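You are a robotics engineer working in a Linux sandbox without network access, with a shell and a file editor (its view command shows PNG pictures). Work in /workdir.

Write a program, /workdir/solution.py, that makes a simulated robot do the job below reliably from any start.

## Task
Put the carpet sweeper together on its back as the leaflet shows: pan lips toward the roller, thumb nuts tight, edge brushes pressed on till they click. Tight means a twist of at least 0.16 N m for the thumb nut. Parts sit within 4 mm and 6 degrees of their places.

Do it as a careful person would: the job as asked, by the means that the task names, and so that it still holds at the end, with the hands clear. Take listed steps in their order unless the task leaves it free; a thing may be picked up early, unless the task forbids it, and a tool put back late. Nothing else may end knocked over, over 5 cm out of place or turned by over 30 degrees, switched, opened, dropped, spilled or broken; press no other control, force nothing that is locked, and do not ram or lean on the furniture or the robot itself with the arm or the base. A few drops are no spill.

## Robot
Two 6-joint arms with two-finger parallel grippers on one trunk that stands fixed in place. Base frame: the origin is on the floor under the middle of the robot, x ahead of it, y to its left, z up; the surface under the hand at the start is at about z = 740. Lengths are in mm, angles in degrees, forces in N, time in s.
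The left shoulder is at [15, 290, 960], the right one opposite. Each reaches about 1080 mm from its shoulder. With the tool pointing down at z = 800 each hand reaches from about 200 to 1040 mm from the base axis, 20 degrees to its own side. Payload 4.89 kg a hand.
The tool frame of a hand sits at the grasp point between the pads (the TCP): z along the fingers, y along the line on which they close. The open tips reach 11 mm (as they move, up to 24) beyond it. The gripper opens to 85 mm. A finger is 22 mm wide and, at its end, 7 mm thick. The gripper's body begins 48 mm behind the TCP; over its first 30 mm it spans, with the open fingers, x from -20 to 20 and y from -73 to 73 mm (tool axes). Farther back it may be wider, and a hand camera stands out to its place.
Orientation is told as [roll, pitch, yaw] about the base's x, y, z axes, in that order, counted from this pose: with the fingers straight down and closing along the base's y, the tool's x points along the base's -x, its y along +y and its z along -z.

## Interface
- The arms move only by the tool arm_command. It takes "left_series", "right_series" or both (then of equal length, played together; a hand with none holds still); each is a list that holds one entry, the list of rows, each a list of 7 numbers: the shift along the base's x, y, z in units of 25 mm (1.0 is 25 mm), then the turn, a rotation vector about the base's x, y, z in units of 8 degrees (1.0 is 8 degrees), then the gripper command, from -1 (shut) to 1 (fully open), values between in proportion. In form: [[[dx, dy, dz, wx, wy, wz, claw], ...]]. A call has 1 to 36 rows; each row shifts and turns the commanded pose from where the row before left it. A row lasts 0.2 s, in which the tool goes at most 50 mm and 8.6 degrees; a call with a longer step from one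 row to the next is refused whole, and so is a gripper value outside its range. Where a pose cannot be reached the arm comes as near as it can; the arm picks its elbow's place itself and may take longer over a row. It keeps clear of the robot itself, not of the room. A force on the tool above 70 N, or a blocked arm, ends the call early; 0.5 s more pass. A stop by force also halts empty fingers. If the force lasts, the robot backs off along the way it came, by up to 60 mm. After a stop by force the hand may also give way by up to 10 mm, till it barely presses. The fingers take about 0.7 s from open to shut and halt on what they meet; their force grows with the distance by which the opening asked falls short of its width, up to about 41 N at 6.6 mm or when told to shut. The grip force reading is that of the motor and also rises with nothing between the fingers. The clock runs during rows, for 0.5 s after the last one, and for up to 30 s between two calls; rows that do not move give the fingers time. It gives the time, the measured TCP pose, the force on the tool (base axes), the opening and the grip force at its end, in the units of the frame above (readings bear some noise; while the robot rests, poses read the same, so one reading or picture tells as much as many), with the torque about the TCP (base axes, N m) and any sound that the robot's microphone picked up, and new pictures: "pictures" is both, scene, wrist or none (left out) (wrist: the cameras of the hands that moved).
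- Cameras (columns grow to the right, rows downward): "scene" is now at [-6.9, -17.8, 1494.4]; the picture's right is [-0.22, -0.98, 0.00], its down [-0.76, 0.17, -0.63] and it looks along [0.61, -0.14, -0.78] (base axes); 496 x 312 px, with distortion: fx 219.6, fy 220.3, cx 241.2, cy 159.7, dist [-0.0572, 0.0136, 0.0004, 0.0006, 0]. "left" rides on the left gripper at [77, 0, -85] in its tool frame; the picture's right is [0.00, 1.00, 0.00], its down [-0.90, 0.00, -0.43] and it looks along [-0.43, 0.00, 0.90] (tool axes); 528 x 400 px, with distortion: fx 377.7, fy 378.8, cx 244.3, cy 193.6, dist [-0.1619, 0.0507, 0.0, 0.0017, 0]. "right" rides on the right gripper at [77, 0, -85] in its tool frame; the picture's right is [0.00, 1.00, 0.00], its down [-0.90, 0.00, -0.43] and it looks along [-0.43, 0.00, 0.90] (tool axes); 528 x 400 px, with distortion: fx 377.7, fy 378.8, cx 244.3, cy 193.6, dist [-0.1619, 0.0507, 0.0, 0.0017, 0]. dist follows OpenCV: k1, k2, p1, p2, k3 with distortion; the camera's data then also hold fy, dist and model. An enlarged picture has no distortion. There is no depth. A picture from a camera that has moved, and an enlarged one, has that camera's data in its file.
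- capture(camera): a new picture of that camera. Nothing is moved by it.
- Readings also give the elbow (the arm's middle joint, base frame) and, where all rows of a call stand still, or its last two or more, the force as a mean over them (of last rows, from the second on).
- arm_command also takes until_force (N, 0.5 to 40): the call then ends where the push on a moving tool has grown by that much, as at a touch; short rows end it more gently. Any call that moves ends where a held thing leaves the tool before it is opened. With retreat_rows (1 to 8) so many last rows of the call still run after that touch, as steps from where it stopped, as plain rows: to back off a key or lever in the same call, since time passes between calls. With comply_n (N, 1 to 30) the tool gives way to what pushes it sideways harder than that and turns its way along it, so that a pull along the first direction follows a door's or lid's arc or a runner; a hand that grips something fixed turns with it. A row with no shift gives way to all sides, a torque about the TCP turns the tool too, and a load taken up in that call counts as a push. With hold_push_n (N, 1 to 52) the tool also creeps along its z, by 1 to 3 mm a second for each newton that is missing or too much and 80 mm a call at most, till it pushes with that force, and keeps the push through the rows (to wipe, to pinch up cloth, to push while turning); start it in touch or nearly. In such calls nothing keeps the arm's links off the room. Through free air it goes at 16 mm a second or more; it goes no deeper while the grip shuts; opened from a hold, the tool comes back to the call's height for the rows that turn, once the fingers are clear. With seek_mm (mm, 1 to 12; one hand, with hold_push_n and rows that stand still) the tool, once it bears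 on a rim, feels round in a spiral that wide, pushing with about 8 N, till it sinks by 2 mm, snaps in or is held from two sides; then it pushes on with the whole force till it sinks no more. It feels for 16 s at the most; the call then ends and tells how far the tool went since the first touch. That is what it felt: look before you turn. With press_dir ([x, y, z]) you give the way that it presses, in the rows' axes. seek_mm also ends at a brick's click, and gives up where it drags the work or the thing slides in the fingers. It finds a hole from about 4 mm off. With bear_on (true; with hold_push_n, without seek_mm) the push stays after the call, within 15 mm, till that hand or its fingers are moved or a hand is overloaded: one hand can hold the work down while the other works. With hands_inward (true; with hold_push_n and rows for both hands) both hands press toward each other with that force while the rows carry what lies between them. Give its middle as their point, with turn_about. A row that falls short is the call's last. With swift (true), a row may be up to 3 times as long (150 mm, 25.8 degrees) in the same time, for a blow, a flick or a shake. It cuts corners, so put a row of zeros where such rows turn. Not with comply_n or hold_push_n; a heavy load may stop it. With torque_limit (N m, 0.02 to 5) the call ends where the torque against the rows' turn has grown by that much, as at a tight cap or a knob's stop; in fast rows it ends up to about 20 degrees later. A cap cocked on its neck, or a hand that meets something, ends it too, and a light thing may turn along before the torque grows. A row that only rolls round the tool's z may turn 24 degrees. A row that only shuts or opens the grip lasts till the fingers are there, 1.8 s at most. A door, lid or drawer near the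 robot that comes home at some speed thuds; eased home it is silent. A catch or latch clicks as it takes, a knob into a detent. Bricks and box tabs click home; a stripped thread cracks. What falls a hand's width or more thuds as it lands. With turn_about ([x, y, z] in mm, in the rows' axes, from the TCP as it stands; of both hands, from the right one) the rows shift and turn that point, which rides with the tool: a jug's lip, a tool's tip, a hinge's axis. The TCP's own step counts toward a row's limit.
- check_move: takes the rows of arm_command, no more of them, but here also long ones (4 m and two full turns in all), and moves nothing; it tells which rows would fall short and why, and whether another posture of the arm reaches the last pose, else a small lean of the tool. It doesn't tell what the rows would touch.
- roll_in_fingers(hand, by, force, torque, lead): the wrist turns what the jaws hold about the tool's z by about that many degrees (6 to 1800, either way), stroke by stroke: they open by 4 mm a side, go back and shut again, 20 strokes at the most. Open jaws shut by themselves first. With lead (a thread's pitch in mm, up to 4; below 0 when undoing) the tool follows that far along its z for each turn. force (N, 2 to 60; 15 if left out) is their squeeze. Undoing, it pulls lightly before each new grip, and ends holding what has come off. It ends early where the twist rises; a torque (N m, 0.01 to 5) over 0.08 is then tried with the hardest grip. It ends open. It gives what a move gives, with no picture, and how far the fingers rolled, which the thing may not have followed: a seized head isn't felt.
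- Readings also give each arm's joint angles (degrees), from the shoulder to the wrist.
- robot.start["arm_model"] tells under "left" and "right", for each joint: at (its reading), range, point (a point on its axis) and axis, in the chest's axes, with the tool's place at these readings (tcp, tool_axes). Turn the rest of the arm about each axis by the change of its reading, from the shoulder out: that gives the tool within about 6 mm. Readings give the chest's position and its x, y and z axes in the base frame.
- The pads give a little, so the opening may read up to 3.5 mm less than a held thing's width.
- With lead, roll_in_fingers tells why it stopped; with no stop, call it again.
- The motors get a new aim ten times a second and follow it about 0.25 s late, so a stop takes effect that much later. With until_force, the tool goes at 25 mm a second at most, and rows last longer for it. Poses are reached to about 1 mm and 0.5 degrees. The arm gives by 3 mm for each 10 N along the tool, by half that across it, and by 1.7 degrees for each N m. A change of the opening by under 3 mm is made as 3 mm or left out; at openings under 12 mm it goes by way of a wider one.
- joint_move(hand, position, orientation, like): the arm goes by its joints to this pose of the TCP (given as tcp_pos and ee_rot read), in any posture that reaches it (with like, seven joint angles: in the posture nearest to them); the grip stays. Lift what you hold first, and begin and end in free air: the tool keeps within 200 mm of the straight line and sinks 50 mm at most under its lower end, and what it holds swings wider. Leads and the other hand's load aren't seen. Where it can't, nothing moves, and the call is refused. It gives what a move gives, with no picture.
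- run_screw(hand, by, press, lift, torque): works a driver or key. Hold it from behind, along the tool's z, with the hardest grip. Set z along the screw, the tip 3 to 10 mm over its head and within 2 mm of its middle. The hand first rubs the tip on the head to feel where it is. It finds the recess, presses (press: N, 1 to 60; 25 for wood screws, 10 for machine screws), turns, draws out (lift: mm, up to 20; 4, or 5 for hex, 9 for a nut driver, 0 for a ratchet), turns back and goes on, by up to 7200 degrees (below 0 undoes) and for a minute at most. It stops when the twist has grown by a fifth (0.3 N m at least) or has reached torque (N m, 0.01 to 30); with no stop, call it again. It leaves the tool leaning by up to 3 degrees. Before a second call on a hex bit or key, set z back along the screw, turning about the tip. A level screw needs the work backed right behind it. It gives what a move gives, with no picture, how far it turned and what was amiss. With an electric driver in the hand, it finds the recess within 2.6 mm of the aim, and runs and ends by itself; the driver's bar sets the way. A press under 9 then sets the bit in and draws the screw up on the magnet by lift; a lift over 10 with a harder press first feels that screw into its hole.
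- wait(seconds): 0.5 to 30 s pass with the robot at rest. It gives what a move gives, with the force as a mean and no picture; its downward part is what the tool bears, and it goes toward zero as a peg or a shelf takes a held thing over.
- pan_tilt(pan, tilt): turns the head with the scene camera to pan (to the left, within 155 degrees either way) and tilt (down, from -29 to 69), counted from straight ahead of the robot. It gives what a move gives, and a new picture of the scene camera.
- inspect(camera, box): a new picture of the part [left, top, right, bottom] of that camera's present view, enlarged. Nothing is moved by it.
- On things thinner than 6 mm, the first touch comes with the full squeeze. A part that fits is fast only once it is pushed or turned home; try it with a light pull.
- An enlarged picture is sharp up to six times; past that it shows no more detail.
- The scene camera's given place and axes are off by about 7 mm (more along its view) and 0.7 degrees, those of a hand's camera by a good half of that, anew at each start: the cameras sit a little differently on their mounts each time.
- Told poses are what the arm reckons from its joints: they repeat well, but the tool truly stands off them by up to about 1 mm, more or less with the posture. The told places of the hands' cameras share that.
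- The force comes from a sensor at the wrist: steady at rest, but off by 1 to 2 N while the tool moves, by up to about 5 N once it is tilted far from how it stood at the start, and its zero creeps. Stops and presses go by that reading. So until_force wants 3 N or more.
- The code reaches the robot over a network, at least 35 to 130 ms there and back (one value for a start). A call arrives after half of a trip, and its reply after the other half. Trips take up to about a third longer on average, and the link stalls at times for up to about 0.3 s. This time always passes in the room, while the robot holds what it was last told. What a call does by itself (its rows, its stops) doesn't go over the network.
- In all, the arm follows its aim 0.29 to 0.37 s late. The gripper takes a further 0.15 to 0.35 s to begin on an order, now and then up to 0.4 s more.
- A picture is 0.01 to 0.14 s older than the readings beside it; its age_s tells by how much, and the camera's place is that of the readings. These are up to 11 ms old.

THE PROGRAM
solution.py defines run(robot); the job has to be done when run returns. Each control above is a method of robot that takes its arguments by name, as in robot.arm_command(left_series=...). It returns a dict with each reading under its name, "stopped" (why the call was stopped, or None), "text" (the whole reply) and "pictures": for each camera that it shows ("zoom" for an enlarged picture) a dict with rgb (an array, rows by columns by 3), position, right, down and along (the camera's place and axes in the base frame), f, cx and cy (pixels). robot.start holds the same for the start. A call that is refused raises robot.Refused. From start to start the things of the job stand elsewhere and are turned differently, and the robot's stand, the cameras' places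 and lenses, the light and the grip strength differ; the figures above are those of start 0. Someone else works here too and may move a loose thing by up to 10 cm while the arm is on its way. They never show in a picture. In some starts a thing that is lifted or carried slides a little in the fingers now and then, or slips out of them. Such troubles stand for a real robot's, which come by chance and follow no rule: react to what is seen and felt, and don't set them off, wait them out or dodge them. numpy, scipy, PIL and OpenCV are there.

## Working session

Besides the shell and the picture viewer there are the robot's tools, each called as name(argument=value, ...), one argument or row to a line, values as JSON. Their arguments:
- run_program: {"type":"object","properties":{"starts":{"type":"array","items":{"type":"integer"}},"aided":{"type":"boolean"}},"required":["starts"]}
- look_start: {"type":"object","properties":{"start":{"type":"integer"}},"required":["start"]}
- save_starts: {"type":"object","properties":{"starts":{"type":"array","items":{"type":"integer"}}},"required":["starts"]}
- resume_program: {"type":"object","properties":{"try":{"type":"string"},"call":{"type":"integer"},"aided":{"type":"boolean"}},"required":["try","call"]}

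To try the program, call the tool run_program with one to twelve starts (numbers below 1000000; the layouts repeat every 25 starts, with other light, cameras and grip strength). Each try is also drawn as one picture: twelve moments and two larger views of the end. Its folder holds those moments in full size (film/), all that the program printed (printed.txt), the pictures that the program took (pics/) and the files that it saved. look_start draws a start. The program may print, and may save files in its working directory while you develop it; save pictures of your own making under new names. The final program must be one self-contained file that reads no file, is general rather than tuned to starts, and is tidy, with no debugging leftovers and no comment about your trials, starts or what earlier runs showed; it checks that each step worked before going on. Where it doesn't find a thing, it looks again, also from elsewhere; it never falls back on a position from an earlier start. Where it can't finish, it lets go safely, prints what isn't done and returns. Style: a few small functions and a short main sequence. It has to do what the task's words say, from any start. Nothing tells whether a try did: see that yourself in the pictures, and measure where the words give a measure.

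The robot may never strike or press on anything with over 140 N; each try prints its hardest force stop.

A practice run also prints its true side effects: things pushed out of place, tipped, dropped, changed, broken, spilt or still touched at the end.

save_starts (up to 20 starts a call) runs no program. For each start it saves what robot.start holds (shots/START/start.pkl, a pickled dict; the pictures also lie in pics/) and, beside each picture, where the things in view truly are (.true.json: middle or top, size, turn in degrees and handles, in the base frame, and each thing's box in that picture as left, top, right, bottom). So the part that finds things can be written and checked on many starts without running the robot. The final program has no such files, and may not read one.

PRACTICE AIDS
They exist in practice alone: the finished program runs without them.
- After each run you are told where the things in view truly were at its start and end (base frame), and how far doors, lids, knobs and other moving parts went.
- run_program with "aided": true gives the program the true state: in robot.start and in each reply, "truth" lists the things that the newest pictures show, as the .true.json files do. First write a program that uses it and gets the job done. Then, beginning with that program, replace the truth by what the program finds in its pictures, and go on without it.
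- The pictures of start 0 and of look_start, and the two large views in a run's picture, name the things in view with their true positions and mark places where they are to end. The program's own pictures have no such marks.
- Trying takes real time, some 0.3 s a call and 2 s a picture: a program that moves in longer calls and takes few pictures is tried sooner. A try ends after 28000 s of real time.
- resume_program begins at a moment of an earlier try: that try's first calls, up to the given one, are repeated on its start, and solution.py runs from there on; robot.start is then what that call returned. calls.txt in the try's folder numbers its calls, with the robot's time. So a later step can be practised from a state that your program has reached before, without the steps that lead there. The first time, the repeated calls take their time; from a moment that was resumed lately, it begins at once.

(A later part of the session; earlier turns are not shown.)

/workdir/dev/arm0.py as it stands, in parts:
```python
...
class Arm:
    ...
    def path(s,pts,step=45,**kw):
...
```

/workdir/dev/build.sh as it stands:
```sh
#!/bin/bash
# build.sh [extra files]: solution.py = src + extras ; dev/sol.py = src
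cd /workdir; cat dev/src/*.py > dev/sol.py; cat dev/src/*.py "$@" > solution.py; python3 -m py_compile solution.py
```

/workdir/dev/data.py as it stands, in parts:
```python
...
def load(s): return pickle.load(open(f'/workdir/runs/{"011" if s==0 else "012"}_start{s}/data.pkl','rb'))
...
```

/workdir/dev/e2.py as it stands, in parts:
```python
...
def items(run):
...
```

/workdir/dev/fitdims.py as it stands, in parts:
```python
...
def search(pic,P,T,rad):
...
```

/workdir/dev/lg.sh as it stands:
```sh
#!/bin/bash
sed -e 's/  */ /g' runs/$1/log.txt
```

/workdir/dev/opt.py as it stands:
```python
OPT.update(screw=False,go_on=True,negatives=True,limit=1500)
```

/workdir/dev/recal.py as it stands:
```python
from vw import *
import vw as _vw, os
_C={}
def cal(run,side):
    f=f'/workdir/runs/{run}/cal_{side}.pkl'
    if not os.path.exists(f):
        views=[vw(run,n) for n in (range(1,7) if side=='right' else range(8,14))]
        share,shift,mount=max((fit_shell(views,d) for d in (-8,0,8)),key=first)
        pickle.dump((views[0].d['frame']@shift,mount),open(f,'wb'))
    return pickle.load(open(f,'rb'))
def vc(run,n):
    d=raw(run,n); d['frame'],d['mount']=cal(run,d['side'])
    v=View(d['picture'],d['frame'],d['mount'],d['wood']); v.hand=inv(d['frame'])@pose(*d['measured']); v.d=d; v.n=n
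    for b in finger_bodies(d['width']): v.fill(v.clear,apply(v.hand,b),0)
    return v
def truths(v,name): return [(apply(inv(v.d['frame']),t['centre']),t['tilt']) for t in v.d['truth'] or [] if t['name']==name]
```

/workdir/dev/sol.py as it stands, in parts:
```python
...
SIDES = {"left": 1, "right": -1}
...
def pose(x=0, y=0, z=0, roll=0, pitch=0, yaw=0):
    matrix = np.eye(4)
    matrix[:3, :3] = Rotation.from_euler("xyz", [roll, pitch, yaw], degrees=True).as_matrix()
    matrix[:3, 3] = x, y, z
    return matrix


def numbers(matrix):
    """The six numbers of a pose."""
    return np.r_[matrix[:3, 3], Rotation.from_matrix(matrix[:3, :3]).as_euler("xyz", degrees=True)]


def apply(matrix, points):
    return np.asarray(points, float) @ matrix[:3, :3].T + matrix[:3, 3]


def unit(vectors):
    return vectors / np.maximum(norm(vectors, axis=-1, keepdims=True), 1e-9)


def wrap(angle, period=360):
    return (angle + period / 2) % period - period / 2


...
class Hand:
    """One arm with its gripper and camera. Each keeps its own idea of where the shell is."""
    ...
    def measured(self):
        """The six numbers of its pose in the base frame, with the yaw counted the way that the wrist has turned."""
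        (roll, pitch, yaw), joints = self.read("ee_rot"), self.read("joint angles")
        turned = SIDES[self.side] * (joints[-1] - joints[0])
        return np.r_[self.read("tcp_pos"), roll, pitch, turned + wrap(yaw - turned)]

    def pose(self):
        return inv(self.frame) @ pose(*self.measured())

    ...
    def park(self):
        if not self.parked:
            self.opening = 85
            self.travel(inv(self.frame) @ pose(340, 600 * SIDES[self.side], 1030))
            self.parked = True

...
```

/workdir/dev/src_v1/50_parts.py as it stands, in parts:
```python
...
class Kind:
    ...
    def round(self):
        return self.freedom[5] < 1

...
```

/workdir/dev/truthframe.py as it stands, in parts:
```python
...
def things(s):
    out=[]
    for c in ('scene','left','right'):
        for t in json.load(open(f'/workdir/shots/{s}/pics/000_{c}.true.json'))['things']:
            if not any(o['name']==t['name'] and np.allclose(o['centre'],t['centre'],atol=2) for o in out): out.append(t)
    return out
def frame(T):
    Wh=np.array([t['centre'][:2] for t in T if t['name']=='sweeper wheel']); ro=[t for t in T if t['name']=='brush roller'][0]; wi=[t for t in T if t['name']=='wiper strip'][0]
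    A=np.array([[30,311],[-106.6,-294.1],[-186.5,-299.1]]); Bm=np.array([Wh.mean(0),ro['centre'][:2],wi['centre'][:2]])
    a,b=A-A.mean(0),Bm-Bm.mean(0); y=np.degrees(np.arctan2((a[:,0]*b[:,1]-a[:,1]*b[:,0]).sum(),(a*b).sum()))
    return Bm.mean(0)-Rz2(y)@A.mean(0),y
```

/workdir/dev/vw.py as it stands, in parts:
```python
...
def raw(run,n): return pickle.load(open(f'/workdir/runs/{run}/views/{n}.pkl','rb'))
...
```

```bash
cd /workdir; dev/lg.sh 016_start27 | grep -A16 "examine.*wiper strip \[" | cut -c1-220 | head -24; dev/lg.sh 016_start5 | grep -B4 -A3 -m2 "robot's body" | cut -c1-520
```

```text
236/132 examine right v48 wiper strip [-186.6 -301.1 -29.6] -> ([-185.8 -301.1 -26.2 0.3 -0.3 90.1],[-185.8 -301.1 -26.2 -89.7 -0.3 90.1]) err[0.3 0.3 -0.7] tilt0
236/132 plan Plan(10,right,wiper strip,part[-185.8 -301.1 -26.2 0 0 90.1],grasp[-25 0 28.4 0 0 180],seat[95.2 0 -2 0 0 90])
243/135 took wiper strip w 2.80
247/137 in_hand v48 [0 0 0 0 0 0] 
250/139 * r touch [95.5 -24.9 37.4 -0.1 0.1 -89.9] w 2.80 F [-0.6 0.5 -0.8]
251/140 * r touch [95.5 -25.2 36.7 -0.1 0.2 -89.9] w 2.80 F [0.1 0.5 -0.8]
254/142 * r touch [95.7 -25.1 36.8 -0.1 0.1 -89.9] w 2.80 F [-0.3 0 -0.1]
255/143 * r touch [95.7 -25.2 36.8 0.2 -0.1 -89.9] w 2.80 F [-1.2 0.7 0.3]
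257/145 * r touch [96 -24 38.2 0.2 -0.1 -90] w 2.80 F [-0.6 0.4 -0.3]
258/146 * r touch [95.8 -24.6 36.5 0.2 -0.1 -90] w 2.80 F [-0.2 0.3 -0.3]
259/147 * r touch [96.1 -24.5 36.3 -0.3 -0.1 -90] w 2.80 F [-1 -0.4 0.1]
261/149 * r touch [95.5 -23 37.4 -0.3 -0.1 -90] w 2.80 F [-0.3 0.2 -0.3]
262/150 * r touch [94.7 -23.2 35.9 0.2 0 -89.9] w 2.80 F [0.1 -0.5 0.2]
263/151 * r touch [94.8 -23 35.3 0.2 -0.1 -90] w 2.80 F [0.4 0.8 -0.4]
263/151 insert True [-0.3 2 8.9]
271/157 refine wiper strip (v49,v50) 1 0.44
276/161 refine wiper strip (v51,v52) 1 0.51
578/331 DONE thumb nut [-84 -103 14]
585/335 refine thumb nut (v99,v100) 14 0.22 0.22 0.22
585/335 examine left v100 thumb nut [-232.8 234.4 -42.4] -> ([-233.2 234.6 -41 12.5 33.8 -157]) err[-0.6 -1 0.4] tilt36
585/335 plan Plan(3,left,thumb nut,part[-233.2 234.6 -41 0 35.8 -178.7],grasp[-4.3 0 20.4 0 12 180],seat[84 103 14 0 0 -180])
588/336 * l left hand out of reach, approached as far as the arm can: row 8 (row 8: the arm would meet the robot's body; short by 38.0 mm and 0.0 degrees) [-256.5 234.4 88 -0.1 -23.7 1.3] w 35.30 F [-0.2 -0.9 0]
589/337 * l left hand out of reach, approached as far as the arm can: row 1 (row 1: the arm would meet the robot's body; short by 3.0 mm and 0.0 degrees) [-256.5 234.4 87 -0.1 -23.6 1.2] w 35.30 F [-0.4 -1 -0.5]
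590/338 * l left hand out of reach, approached as far as the arm can: row 1 (row 1: the arm would meet the robot's body; short by 4.0 mm and 0.0 degrees) [-256.8 234.4 86.1 -0.1 -23.6 1.2] w 35.30 F [0.2 -0.9 -0.3]
592/339 MISHAP the thumb nut is not between the fingers left [-256.7 234.4 86.1 -0.1 -23.6 1.2] w 0.00
619/354 survey v106 thumb nut [-133 92 -33]t37 [-95 -247 -33]t27 [-9 -59 11]t42 [-1 -33 -3]t95 [89 -14 13]t48
```

```bash
cd /workdir; cat > dev/shellmove.py <<'E'
from vw import *
import glob,os,sys
for r in sorted(glob.glob(f'/workdir/runs/{sys.argv[1]}')):
    run=os.path.basename(r); N=len(glob.glob(r+'/views/*.pkl')); F=inv(raw(run,15)['frame']); last=None; out=[]
    for n in range(1,N+1):
        T=[t for t in raw(run,n)['truth'] or [] if 'shell' in t['name']]
        if T:
            t=T[0]; c=np.r_[apply(F,t['centre']),t.get('turn',t.get('yaw'))]
            if last is None: c0=last=c
            if abs(c-last).max()>0.25: out.append(f'v{n}{c-c0}'); last=c
    print(run,N,*out[:8])
E
python3 dev/shellmove.py '016*'; python3 - <<'E'
import pickle
d=pickle.load(open('/workdir/runs/016_start27/views/50.pkl','rb'))
for t in d['truth'][:5]: print(t)
E
python3 dev/vw.py 016_start27 49 50 52
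```

```text
016_start1 122
016_start10 192
016_start14 118
016_start27 120
016_start36 122
016_start5 286
016_start6 101
016_start9 285
{'name': 'dust pan', 'centre': [676.0, -158.0, 773.0], 'size': [158.0, 56.0, 40.0], 'yaw': -98.0, 'tilt': 0, 'foot_top_z': [753.0, 793.0]}
{'name': 'dust pan', 'centre': [554.0, -140.0, 773.0], 'size': [158.0, 56.0, 40.0], 'yaw': 82.0, 'tilt': 0, 'foot_top_z': [753.0, 793.0]}
{'name': 'brush roller', 'centre': [615.0, -150.0, 783.0], 'size': [224.0, 50.0, 50.0], 'yaw': -98.0, 'tilt': 11, 'foot_top_z': [754.0, 812.0]}
{'name': 'sweeper wheel', 'centre': [735.0, 198.0, 780.0], 'size': [44.0, 52.0, 52.0], 'yaw': -98.0, 'tilt': 11, 'foot_top_z': [749.0, 811.0]}
{'name': 'sweeper wheel', 'centre': [722.0, 99.0, 780.0], 'size': [44.0, 52.0, 52.0], 'yaw': -98.0, 'tilt': 11, 'foot_top_z': [749.0, 811.0]}
```

View /workdir/dev/v.png

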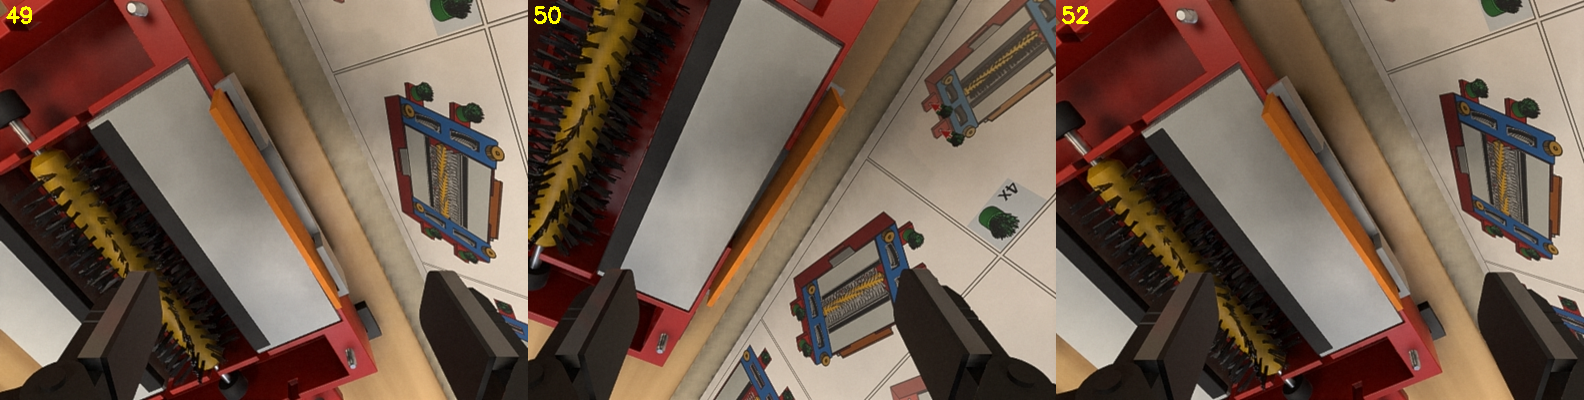

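```bash
cd /workdir; cat > dev/shellmove.py <<'E'
from recal import *
import glob,os,sys
for r in sorted(glob.glob(f'/workdir/runs/{sys.argv[1]}')):
    run=os.path.basename(r); N=len(glob.glob(r+'/views/*.pkl')); F=inv(cal(run,'left')[0]); out=[]; last=None
    for n in range(1,N+1):
        T=[t for t in raw(run,n)['truth'] or [] if t['name']=='dust pan']
        T=[(apply(F,t['centre']),t['yaw']+numbers(F)[5]) for t in T]; T=[t for t in T if norm(t[0]-[61,0,-20])<9]
        if T:
            c=np.r_[T[0][0],wrap(T[0][1]-90,180)]
            if last is None or abs(c-last).max()>1.2: out.append(f'v{n}{c}'); last=c
    print(run,N,*out[:8])
E
python3 dev/shellmove.py '016*'; dev/lg.sh 016_start10 | grep "seen_at\|insert" | cut -c1-110 | sed -n 9,34p
```

```text
016_start1 122 v28[ 61.1   1.2 -21.4  -0.3] v105[ 62.3   0.5 -21.4  -0.3]
016_start10 192 v28[ 61.1  -0.7 -21.4   0.2] v137[ 60.9   1.3 -21.4   0.2] v140[ 62.1  -1.7 -21.4   0.2]
016_start14 118 v26[ 61.3   0.7 -19.   -0.5]
016_start27 120 v26[ 61.   -0.5 -19.6  -0.4]
016_start36 122 v28[ 61.6  -0.7 -19.3  -0.1]
016_start5 286 v26[ 62.2  -0.6 -19.4   0.2]
016_start6 101 v28[ 61.8  -0.6 -19.4  -0.2]
016_start9 285 v26[ 60.9  -0.6 -20.3  -0.3]
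557/403 insert True [0.5 3.6 11.1]
572/413 seen_at v78 [-0.1 -1.3 -10 0 -1 89.7] err[2.9 -1.5 0.6] tilt11
634/460 insert True [-3 0.9 -1.4]
645/466 seen_at v82 [93.9 0.7 -1.4 2.3 0.2 89.9] err[1.8 -0.8 1.2] tilt0
675/483 insert True [0.2 0.1 0.1]
682/489 seen_at v89 [35.9 -102.7 -9.3 0.3 0 0] err[0.5 0.2 2.1] tilt11
703/501 insert True [0.6 0.2 0.6]
711/507 seen_at v94 [-35.7 -103 -8.9 0.1 0 0.1] err[1.1 0.1 2.5] tilt11
731/519 insert True [1.1 -0.1 -0.3]
738/525 seen_at v99 [36.5 103.1 -9.4 0.1 0 -0.1] err[1 0.5 2] tilt11
756/537 insert True [0.6 0.2 0.4]
763/543 seen_at v104 [-35.5 103.9 -9.3 0 0 -0.1] err[1.2 0.4 2.2] tilt11
792/556 insert True [0.6 0.4 2.5]
800/562 seen_at v109 [0.3 -102.4 2.1 0.1 0.2 0.4] err[1 0.1 2.5] tilt0
824/575 insert True [-0.2 0 3.7]
831/581 seen_at v114 [0 103.1 2.2 -0.6 0.5 0] err[0.6 0 2.6] tilt0
861/595 insert True [0.7 0.8 -1.3]
875/605 seen_at v121 None err[2.9 -1.4 0.6] tilt0
1065/755 insert False [3.4 -0.7 3.9]
1188/858 insert True [-3.8 -0.1 2]
1218/868 seen_at v143 None err[1.9 -0.5 0.6] tilt0
1492/1004 insert True [0 -0.8 0.7]
```

```bash
cd /workdir; cat runs/01[456]*/log.txt | grep -o "heard: [a-z ,]*" | sort | uniq -c; grep -h -o "\* [lr] [a-zA-Z][^[]*" runs/016*/log.txt | sed 's/[0-9.]\+/N/g; s/^\* [lr] //' | sort | uniq -c | sort -rn | cut -c1-260 | head; grep -h -i -m3 -A3 "check_move\|would fall short" runs/00*/printed.txt | cut -c1-400 | head -20
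```

```text
      1 heard: pop 
     27 heard: snap 
      2 heard: thud 
      1 heard: thud, thud 
   1093 touch 
     15 heard: snap 
      8 left hand out of reach, approached as far as the arm can: row N (row N: the arm would meet the robot's body; short by N mm and N degrees) 
      7 left hand out of reach, approached as far as the arm can: row N (row N: joint N at its end (N is at the shoulder); short by N mm and N degrees) 
      2 the held thing left the tool 
      1 heard: thud, thud | touch 
      1 heard: snap | the force on the tool passed its limit at N N (the readings are from after the stop) 
{'stopped': None, 'text': 'left hand would fall short: row 2, 3 (row 2: joint 6 at its end (1 is at the shoulder); short by 1.0 mm and 38.0 degrees; no clear posture reaches the last pose from here)', 'left hand would fall short': 'row 2, 3 (row 2: joint 6 at its end (1 is at the shoulder); short by 1.0 mm and 38.0 degrees; no clear posture reaches the last pose from here)', 'truth': [{'name': 'du
   [0. 0. 0. 0. 0. 0. 1.] 1 -> [421.6, 198.4, 898.7] [0.0, 0.1, 12.9] [0.2, -0.7, 0.0] 85.3 0.1 None 24.2
   [0.    0.    0.    0.    0.    0.    0.412] 1 -> [421.6, 198.4, 898.7] [0.0, 0.1, 12.9] [0.1, -0.7, 0.1] 60.5 0.0 None 25.6
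   [0.    0.    0.    0.    0.    0.    0.059] 1 -> [421.6, 198.4, 898.7] [0.0, 0.1, 12.9] [0.1, -0.7, 0.1] 45.1 0.1 None 26.9
```

```bash
cd /workdir; grep -H "at its end" runs/016*/log.txt | tr -s ' ' | sed 's/left hand out of reach, approached as far as the arm can//' | cut -c1-260; grep -H -B2 "heard: pop" runs/01*/log.txt | tr -s ' '| cut -c1-200; python3 - <<'E'
import pickle,glob,numpy as np
np.set_printoptions(precision=1,suppress=True,linewidth=200)
s=pickle.load(open(sorted(glob.glob('/workdir/shots/*/start.pkl'))[0],'rb'))
m=s['arm_model']['left']
for k,v in m.items(): print(k,v)
print(len(glob.glob('/workdir/shots/*/start.pkl')))
E
```

```text
runs/016_start9/log.txt:671/395 * l : row 2 (row 2: joint 3 at its end (1 is at the shoulder); short by 7.0 mm and 7.0 degrees) [98.9 103.6 50 0 31.4 0] w 22.80 F [-0.6 -1.1 -0.9]
runs/016_start9/log.txt:675/398 * l : row 3 (row 3: joint 3 at its end (1 is at the shoulder); short by 4.0 mm and 1.0 degrees) [98.2 104.2 36.7 0.1 31.9 0.1] w 22.80 F [-1.5 -0.8 -1.1]
runs/016_start9/log.txt:681/403 * l : row 1 (row 1: joint 3 at its end (1 is at the shoulder); short by 8.0 mm and 0.0 degrees) [95.6 105 35.7 -0.5 32.9 -0.2] w 22.80 F [-1.1 -1 -0.4]
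runs/016_start9/log.txt:683/405 * l : row 1 (row 1: joint 3 at its end (1 is at the shoulder); short by 3.0 mm and 3.0 degrees) [95.4 105.1 30 -0.5 33.3 -0.2] w 22.80 F [-1.7 -0.8 0]
runs/016_start9/log.txt:750/445 * l : row 4 (row 4: joint 3 at its end (1 is at the shoulder); short by 6.0 mm and 0.0 degrees) [113.2 103.3 60.6 0.1 27.8 -0.1] w 30.40 F [-1 -1 -0.4]
runs/016_start9/log.txt:946/559 * l : row 2 (row 2: joint 3 at its end (1 is at the shoulder); short by 11.0 mm and 0.0 degrees) [100.5 103.5 43 0 31.4 0.1] w 30.40 F [-1.3 -1 -0.8]
runs/016_start9/log.txt:1077/636 * l : row 2 (row 2: joint 3 at its end (1 is at the shoulder); short by 7.0 mm and 0.0 degrees) [106.5 103.9 41.8 0.1 30.1 0.1] w 30.40 F [-1.4 -0.9 -1.5]
runs/015_start2/log.txt-426/228 refine edge brush (v54,v55) 3 0.37 1.19 1.61
runs/015_start2/log.txt-426/228 seen_at v55 [-42.8 -148.5 3.1 0.3 2 56.5] err[0 1.3 0.9] tilt0
runs/015_start2/log.txt:435/231 * r heard: pop [-42.4 -148.1 12.1 0 -0.2 90.1] w 28.20 F [-2.3 0.6 5.7]
at [19.09, 11.05, 0.0, 91.09, 102.1, 89.98, 19.08]
range [[-170.0, 170.0], [-95.0, 112.0], [0.0, 0.0], [2.0, 164.0], [-66.0, 273.0], [-170.0, 170.0], [-175.0, 175.0]]
point [[60.0, 420.0, 0.0], [14.9, 289.6, 0.0], [14.9, 289.6, 0.0], [134.7, 386.7, 417.1], [496.8, 261.4, 334.7], [455.3, 141.4, 334.7], [549.7, 108.7, 234.7]]
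axis [[0.0, 0.0, -1.0], [0.3271, 0.945, 0.0], [0.0, 0.0, 0.0], [0.3271, 0.945, 0.0], [-0.3271, -0.945, 0.0], [0.945, -0.3271, -0.0006], [0.0007, 0.0001, 1.0]]
slides [False, False, False, False, False, False, False]
tcp [549.6, 108.6, 92.6]
tool_axes [[-1.0, 0.0001, 0.0007], [0.0001, 1.0, -0.0001], [-0.0007, -0.0001, -1.0]]
20
```

```bash
cd /workdir; cat > dev/x_map.py <<'E'

import pickle,re
def run(robot):
    hands={s:Hand(robot,s,pose(600,0,793)) for s in SIDES}
    hands['right'].park()
    h=hands['left']; out=[]
    here=h.measured()
    for y,z,pitch,yaw in product(range(-300,701,100),(765,885,1020),(-24,0,24,48),(-120,-60,0,60,120)):
        if z>1000 and pitch: continue
        R=Rotation.from_euler('xyz',[0,pitch,yaw],degrees=True); Y=Rotation.from_euler('z',yaw,degrees=True)
        rows=[[*(np.array([580,y,z])-here[:3])/25,0,0,yaw/8,1],[0,0,0,*(R*Y.inv()).as_rotvec(degrees=True)/8,1],[-18,0,0,0,0,0,1]]
        t=robot.check_move(left_series=[[list(map(float,r)) for r in rows]])['text']
        out.append((y,z,pitch,yaw,t))
    pickle.dump(out,open('map.pkl','wb'))
E
dev/build.sh dev/x_map.py
```

```text
(no output)
```

run_program(
  starts=[5],
  aided=true,
)

```text
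start 5: the program ran to its end; ended at 53 s after 496 calls; force stops 0; side effects: none; picture: runs/017_start5/film.png
truly, at the start (base frame, mm): dust pan middle [764.0, -246.0, 766.0], turned -11.0 degrees; dust pan middle [590.0, -252.0, 769.0], turned -91.0 degrees; brush roller middle [500.0, -245.0, 780.0], turned -91.0 degrees; sweeper wheel middle [695.0, 405.0, 780.0], turned -91.0 degrees; sweeper wheel middle [693.0, 305.0, 780.0], turned -91.0 degrees; sweeper wheel middle [611.0, 407.0, 780.0], turned -91.0 degrees; sweeper wheel middle [608.0, 307.0, 780.0], turned -91.0 degrees; axle cover middle [519.0, 360.0, 760.0], turned -1.0 degrees; axle cover middle [439.0, 362.0, 760.0], turned -1.0 degrees; wiper strip middle [419.0, -248.0, 767.0], turned -91.0 degrees; thumb nut middle [691.0, 231.0, 755.0], turned -85.0 degrees; thumb nut middle [465.0, 225.0, 755.0], turned 87.0 degrees; thumb nut middle [483.0, 143.0, 755.0], turned 103.0 degrees; thumb nut middle [385.0, 287.0, 752.0], turned 167.0 degrees; edge brush middle [389.0, -99.0, 763.0], turned -179.0 degrees; edge brush middle [382.0, -182.0, 763.0], turned -75.0 degrees
truly, at the end (base frame, mm): dust pan middle [764.0, -246.0, 766.0], turned -11.0 degrees; dust pan middle [590.0, -252.0, 769.0], turned -91.0 degrees; brush roller middle [500.0, -245.0, 780.0], turned -91.0 degrees; sweeper wheel middle [695.0, 405.0, 780.0], turned -91.0 degrees; sweeper wheel middle [693.0, 305.0, 780.0], turned -91.0 degrees; sweeper wheel middle [611.0, 407.0, 780.0], turned -91.0 degrees; sweeper wheel middle [608.0, 307.0, 780.0], turned -91.0 degrees; axle cover middle [519.0, 360.0, 760.0], turned -1.0 degrees; axle cover middle [439.0, 362.0, 760.0], turned -1.0 degrees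; wiper strip middle [419.0, -248.0, 767.0], turned -91.0 degrees; thumb nut middle [691.0, 231.0, 755.0], turned -85.0 degrees; thumb nut middle [465.0, 225.0, 755.0], turned 87.0 degrees; thumb nut middle [483.0, 143.0, 755.0], turned 103.0 degrees; thumb nut middle [385.0, 287.0, 752.0], turned 167.0 degrees; edge brush middle [389.0, -99.0, 763.0], turned -179.0 degrees; edge brush middle [382.0, -182.0, 763.0], turned -75.0 degrees
```

```bash
cd /workdir; cat > dev/m2.py <<'E'
from vw import *
import re,collections
M=pickle.load(open('/workdir/runs/017_start5/map.pkl','rb'))
tab=collections.defaultdict(dict); R=collections.defaultdict(dict)
for y,z,p,yaw,t in M:
    m=re.search(r'fall short: row ([\d, ]+) \(row (\d): ([^;]*); short by ([\d.]+)',t)
    if not m: s='   ok'; r='     '
    elif m[2]!='3': s=f' r{m[2]}'+('B ' if 'body' in m[3] else 'j'+m[3][6]); r='     '
    else:
        x=130+float(m[4]); s=f' {x:3.0f}'+('B' if 'body' in m[3] else m[3][6])
        P=pose(x,y,z,pitch=p,yaw=yaw); w=apply(P,[0,0,242])-[60,420,960]; o=np.array([*unit(w[:2]),0]); lean=np.arctan2(-P[:3,2]@o,P[2,2])
        r=f' {np.sqrt(max(w[:2]@w[:2]-133**2,0))-100*np.cos(lean):4.0f}'
    tab[z,p,yaw][y]=s; R[z,p,yaw][y]=r
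for k in tab:
    if k[2] in (-120,0,120) : print(f'{k[0]:4} {k[1]:3} {k[2]:4}',''.join(tab[k].values()),'|',''.join(list(R[k].values())[3:]))
E
python3 dev/m2.py
```

```text
 765 -24 -120  221B 221B 221B 221B 221B 251B 279B 269B 2876 3566 4216 |   274  187  141  137  135  200  322  441
 765 -24    0  394m 283m 196B 196B 196B 328B 406B 436B 429B 378B   ok |   300  194  147  148  153  157  156     
 765 -24  120  r2j3 3196 2616 221B 221B 221B 221B 266B 291B 279B 214B |   439  345  255  170  148  149  152  149
 765   0 -120  289m 230B 230B 230B 230B 230B 307B 333B 322B 3446 4116 |   333  237  144  140  139  139  209  329
 765   0    0  289m 180m 178B 178B 178B 224B 307B 333B 322B 266B   ok |   315  214  140  140  139  139  139     
 765   0  120  3816 3176 2506 230B 230B 230B 307B 335B 322B 268B   ok |   333  237  144  140  142  139  141     
 765  24 -120  r2j3 338m 241B 241B 241B 243B 303B 372B 389B 369B 4066 |   410  309  209  150  150  148  148  236
 765  24    0  r2j3 179B 179B 179B 179B 179B 199B 228B 222B 179B   ok |   356  266  184  137  140  146  154     
 765  24  120  3816 3076 2426 241B 260B 360B 390B 378B 328B   ok   ok |   243  154  158  153  143  140          
 765  48 -120  r2j3 409m 374m 253B 253B 253B 253B 363B 418B 421B 429B |   493  391  287  181  144  148  153  201
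 765  48    0  r2j3 r2j3 179B 179B 180B 180B 180B 180B 180B 179B   ok |   414  338  273  225  202  212  250     
 765  48  120  3826 322B 330B 336B 372B 421B 430B 389B 254B   ok   ok |   227  172  165  157  141  137          
 885 -24 -120  269m   ok   ok   ok   ok 196B 251B 241B 2876 3566 4216 |              87  104  104  200  322  441
 885 -24    0  380m 291m   ok   ok   ok 251B 367B 396B 377B 262B   ok |             100  107  106   99   62     
 885 -24  120  r2j3 3196 2616 1946   ok   ok 143B 200B 225B 222B 149B |   429            113   77   71   90  100
 885   0 -120  297m 228m   ok   ok   ok   ok 219B 256B 2766 3446 4116 |                   48   45   88  209  329
 885   0    0  346m 234m   ok   ok   ok   ok 249B 264B 250B 169B   ok |                   80   56   58   63     
 885   0  120  3816 3176 2506 1826   ok   ok 228B 270B 243B 180B   ok |   317             58   64   49   71     
 885  24 -120  r2j3 297m 228m   ok   ok   ok 136B 317B 349B 3376 4066 |                   64   91  102  114  236
 885  24    0  r2j3 199m   ok   ok   ok   ok 191B 202B 180B   ok   ok |                  129  110   99          
 885  24  120  3816 3076 2426 1776 161B 297B 310B 322B 288B   ok   ok |   222  108   96   58   79  104          
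 885  48 -120  r2j3 371m 358m   ok   ok   ok   ok 355B 403B 403B 4066 |                       137  131  133  178
 885  48    0  r2j3 r2j3   ok   ok   ok   ok 136B 169B   ok   ok   ok |                  179  190               
 885  48  120  3826 3196 2506 1776 361B 410B 391B 349B 305B   ok   ok |   160  162  153  112  101  159          
1020   0 -120  r1j3 234m 185m   ok   ok   ok 189B 259B 2766 3446 4116 |                   16   49   88  209  329
1020   0    0  r1j3 233m 185m   ok   ok   ok 159B 259B 246B   ok   ok |                  -19   49   53          
1020   0  120  r1j3 3176 2506 1826   ok   ok 196B 259B 246B   ok   ok |   317             23   49   53          
```

```bash
cd /workdir; cat dev/truthframe.py | head -30; cat dev/smoke.py | head -40
```

```text
import json,numpy as np
def Rz2(a): a=np.radians(a); return np.array([[np.cos(a),-np.sin(a)],[np.sin(a),np.cos(a)]])
def things(s):
    out=[]
    for c in ('scene','left','right'):
        for t in json.load(open(f'/workdir/shots/{s}/pics/000_{c}.true.json'))['things']:
            if not any(o['name']==t['name'] and np.allclose(o['centre'],t['centre'],atol=2) for o in out): out.append(t)
    return out
def frame(T):
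    Wh=np.array([t['centre'][:2] for t in T if t['name']=='sweeper wheel']); ro=[t for t in T if t['name']=='brush roller'][0]; wi=[t for t in T if t['name']=='wiper strip'][0]
    A=np.array([[30,311],[-106.6,-294.1],[-186.5,-299.1]]); Bm=np.array([Wh.mean(0),ro['centre'][:2],wi['centre'][:2]])
    a,b=A-A.mean(0),Bm-Bm.mean(0); y=np.degrees(np.arctan2((a[:,0]*b[:,1]-a[:,1]*b[:,0]).sum(),(a*b).sum()))
    return Bm.mean(0)-Rz2(y)@A.mean(0),y
from vw import *
import pickle,glob,time
st=pickle.load(open(sorted(glob.glob('/workdir/shots/*/start.pkl'))[0],'rb'))
class R: start=st
b=Bench(R); print(numbers(b.hands['left'].frame), b.hands['left'].measured(), b.hands['right'].measured())
def show(k,P,seat):
    t=time.time(); p=plan_for(b.hands.values(),b.clutter(but=P),k,P,seat)
    print(k.name,round(p.cost,1),p.hand.side,None if p.grasp is None else (numbers(p.grasp),numbers(p.part@p.grasp),upright(k,p.grasp)[1],numbers(upright(k,p.grasp)[0]@inv(p.grasp))),p.seat is not None,round(time.time()-t,2))
show(NUT,pose(-150,20,-38),NUT.seats[0]); show(NUT,pose(-239,20,-47),NUT.seats[0]); show(NUT,pose(-235,20,-42,pitch=-35),NUT.seats[0]); show(NUT,pose(-180,20,-33,pitch=90,yaw=70),NUT.seats[0]); show(NUT,pose(-105,20,-38),NUT.seats[0])
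show(BRUSH,pose(-180,20,-30),BRUSH.seats[0]); show(BRUSH,pose(-180,20,-32,pitch=81,yaw=150),BRUSH.seats[0]); show(BRUSH,pose(-241,20,-41,pitch=81,yaw=90),BRUSH.seats[0])
show(FALLEN_WHEEL,pose(0,200,-24.5,pitch=36,yaw=150),WHEEL.seats[0]); show(FLAT_WIPER,pose(-100,-220,-42.5,yaw=70),WIPER.seats[0]); show(WIPER,pose(-150,0,45,roll=45),WIPER.seats[0]); show(WIPER,pose(-150,0,45,roll=-45),WIPER.seats[0]); show(COVER,pose(-160,150,-42.5,yaw=40),COVER.seats[0])
```

```bash
cd /workdir; cat > dev/m3.py <<'E'
from vw import *
from truthframe import *
import os
for s in sorted(map(int,os.listdir('/workdir/shots'))):
    T=things(s)
    try: c,y=frame(T)
    except Exception: c,y=np.zeros(2),0
    def rad(t):
        p=np.array(t['centre'][:2]); return min(np.sqrt(max(norm(p-[60,b])**2-133**2,0))-100 for b in (420,-420))
    t=min(T,key=rad); print(s,c,round(y),t['name'],t['centre'],round(rad(t)))
E
python3 dev/m3.py
```

```text
0 [ 634.3 -158.6] -14 wiper strip [382.0, -405.0, 767.0] 194
1 [ 619.8 -185. ] -14 wiper strip [368.0, -432.0, 767.0] 178
2 [ 614.7 -150.6] -8 wiper strip [389.0, -422.0, 767.0] 201
3 [589.2 163.1] 12 thumb nut [312.0, 295.0, 751.0] 148
4 [711.7 -36.7] 3 thumb nut [455.0, 234.0, 746.0] 316
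5 [613.7  46.1] -1 thumb nut [385.0, 287.0, 752.0] 225
6 [609.9 -23.6] 3 axle cover [411.0, 277.0, 760.0] 255
7 [700. -97.] -15 wiper strip [443.0, -339.0, 767.0] 268
8 [ 761.8 -135.7] -9 wiper strip [530.0, -402.0, 767.0] 351
9 [690.4  28.5] 1 thumb nut [444.0, 271.0, 746.0] 290
10 [609.4 -93. ] -4 edge brush [336.0, -355.0, 752.0] 150
11 [701.8 -38.7] -3 thumb nut [477.0, 267.0, 746.0] 324
12 [685.4 144. ] 10 thumb nut [397.0, 421.0, 751.0] 210
13 [ 724.2 -129.7] -14 wiper strip [469.0, -373.0, 767.0] 290
14 [614.  -44.5] 0 wiper strip [429.0, -345.0, 767.0] 252
15 [ 619.2 -141.1] -3 wiper strip [415.0, -429.0, 767.0] 229
16 [674.5 158. ] 12 axle cover [429.0, 423.0, 760.0] 244
17 [ 743.8 -148.1] -13 wiper strip [494.0, -397.0, 767.0] 314
18 [ 585.3 -148.2] -13 wiper strip [338.0, -400.0, 767.0] 145
19 [704.9  28.3] 4 thumb nut [442.0, 358.0, 751.0] 263
```

```bash
cd /workdir; cat > dev/m4.py <<'E'
from vw import *
import re,collections
M=pickle.load(open('/workdir/runs/017_start5/map.pkl','rb')); o=[]
for y,z,p,yaw,t in M:
    m=re.search(r'fall short: row ([\d, ]+) \(row (\d): ([^;]*); short by ([\d.]+)',t)
    if m and m[2]=='3' and 'body' in m[3] and 200<=y<=700:
        x=130+float(m[4])
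        P=pose(x,y,z,pitch=p,yaw=yaw); w=apply(P,[0,0,242])-[60,420,960]; ow=np.array([*unit(w[:2]),0]); lean=np.arctan2(-P[:3,2]@ow,P[2,2])
        if x>255 or z>800 and x>200: o.append((round(w[2]-100*np.sin(lean)),round(np.sqrt(max(w[:2]@w[:2]-133**2,0))-100*np.cos(lean)),round(np.degrees(lean))))
o=sorted(o)
for h0 in range(-120,320,20):
    q=[x for x in o if h0<=x[0]<h0+20]
    if q: print(h0,[x[1] for x in q])
print(set(re.search(r'\(row \d: ([^;]*)',t)[1] for *_,t in M if 'short' in t), [t for *_,t in M if 'short' not in t][0])
E
python3 dev/m4.py
```

```text
-100 [201, 165, 153]
-80 [157]
-60 [148]
-40 [141]
-20 [144, 153, 150, 157, 148, 156, 158, 148, 148, 156]
0 [147, 152, 153, 148, 148, 143, 143]
20 [150, 150, 153, 140, 140, 133, 151, 152, 150, 150]
40 [137, 138, 139, 139, 139, 139, 139, 139, 139, 139, 139, 139, 139, 139, 140, 140, 140, 140, 140, 141, 142, 147, 149, 112, 135, 135, 148, 148]
60 [131]
80 [136, 101]
100 [106, 107, 137, 96, 96, 99, 107, 106, 131, 56, 58]
120 [62, 102, 102, 100, 137, 159, 78, 79]
140 [93, 175, 91, 88, 90, 104, 104, 176]
160 [104, 104, 45, 48, 49, 49, 50, 56, 58, 58, 58, 62, 64, 70, 80, 80, 69, 71, 104, 123]
180 [125, 110]
300 [49, 49, 49, 49, 49, 51, 53, 53, 53]
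{'joint 6 at its end (1 is at the shoulder)', 'the arm would meet the other arm', "the arm would meet the robot's body", 'joint 3 at its end (1 is at the shoulder)'} every row is in reach
```

```bash
cd /workdir; grep -H "tilt1[0-9][0-9]" runs/01[456]*/log.txt | tr -s ' ' | cut -c1-200 | head -8; grep -c "out of reach" runs/014*/log.txt; cat > dev/m5.py <<'E'
from truthframe import *
import os
for s in sorted(map(int,os.listdir('/workdir/shots'))):
    T=things(s); print(s,[t['tilt'] for t in T if t['name']=='thumb nut'],[t['tilt'] for t in T if t['name']=='edge brush'],[t['tilt'] for t in T if t['name']=='dust pan'])
E
python3 dev/m5.py; python3 dev/vw.py 016_start5 99 100; 
```

```text
runs/015_start13/log.txt:600/298 examine right v74 wiper strip [-105.4 -161.4 -29.9] -> (wiper strip lying flat,[-98.7 -164.7 -29.3 -58.7 -0.4 172.8]) err[-1.1 0.6 -0.8] tilt147
runs/015_start13/log.txt:670/338 examine right v90 wiper strip [-99.9 -161.5 -32.5] -> (wiper strip lying flat,[-99.1 -164.7 -29.6 -58.5 -0.1 172.8]) err[-1.5 0.6 -1.2] tilt147
runs/015_start13/log.txt:676/342 examine right v92 wiper strip lying flat [-96.5 -157.1 -41.9] -> (wiper strip lying flat,[-99.3 -164.7 -29.5 -58.6 0 172.8]) err[-1.7 0.5 -1.1] tilt147
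runs/015_start13/log.txt:708/360 examine right v100 wiper strip [-100 -160 -32.2] -> (wiper strip lying flat,[-99.2 -164.8 -30 -58.5 0 172.7]) err[-1.6 0.5 -1.6] tilt147
runs/015_start13/log.txt:752/384 examine right v110 wiper strip [-104.6 -161.5 -27.9] -> (wiper strip lying flat,[-99 -164.8 -29.6 -58.5 -0.1 172.8]) err[-1.4 0.4 -1.2] tilt147
runs/015_start13/log.txt:757/388 examine right v112 wiper strip lying flat [-93.2 -153.6 -45] -> (wiper strip lying flat,[-99 -164.8 -29.8 -58.4 -0.1 172.7]) err[-1.4 0.5 -1.4] tilt147
runs/015_start13/log.txt:790/406 examine right v120 wiper strip [-105 -163.3 -33.8] -> (wiper strip lying flat,[-98.8 -164.7 -29.5 -58.6 -0.3 172.8]) err[-1.2 0.5 -1.1] tilt147
runs/015_start13/log.txt:823/424 examine right v128 wiper strip [-100.2 -161.1 -33] -> (wiper strip lying flat,[-99 -164.7 -29.7 -58.5 -0.1 172.8]) err[-1.4 0.5 -1.3] tilt147
runs/014_start1/log.txt:0
runs/014_start13/log.txt:0
runs/014_start25/log.txt:0
runs/014_start27/log.txt:0
runs/014_start36/log.txt:0
runs/014_start4/log.txt:0
runs/014_start42/log.txt:0
runs/014_start7/log.txt:0
0 [0, 0, 42, 0] [0, 0] [0, 0]
1 [0, 33, 31, 33] [0, 0] [0, 0]
2 [28, 0, 34, 0] [81, 0] [4, 0]
3 [0, 0, 0, 90] [0, 0] [0, 0]
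4 [0, 0, 0, 0] [0, 0] [4, 0]
5 [0, 0, 0, 36] [0, 0] [5, 0]
6 [0, 0, 0, 0] [0, 0] [4, 0]
7 [0, 0, 0, 0] [0, 0] [6, 0]
8 [0, 0, 0, 0] [81, 0] [5, 0]
9 [0, 0, 0, 0] [0, 81] [0, 0]
10 [0, 0, 0, 0] [0, 83] [0, 0]
11 [34, 0, 0, 0] [0, 0] [10, 0]
12 [0, 0, 30, 36] [0, 0] [8, 0]
13 [0, 0, 0, 0] [0, 0] [4, 0]
14 [0, 0, 90, 0] [0, 0] [7, 0]
15 [0, 35, 36, 31] [81, 0] [4, 0]
16 [0, 0, 0, 0] [0, 81] [11, 0]
17 [0, 0, 0, 32] [0, 0] [0, 0]
18 [0, 0, 33, 90] [0, 0] [5, 0]
19 [0, 31, 0, 0] [0, 0] [5, 0]
```

```bash
cd /workdir; echo "OPT.update(screw=True,go_on=True,limit=2300)" > dev/opt.py; dev/build.sh dev/hook.py dev/opt.py
```

```text
(no output)
```

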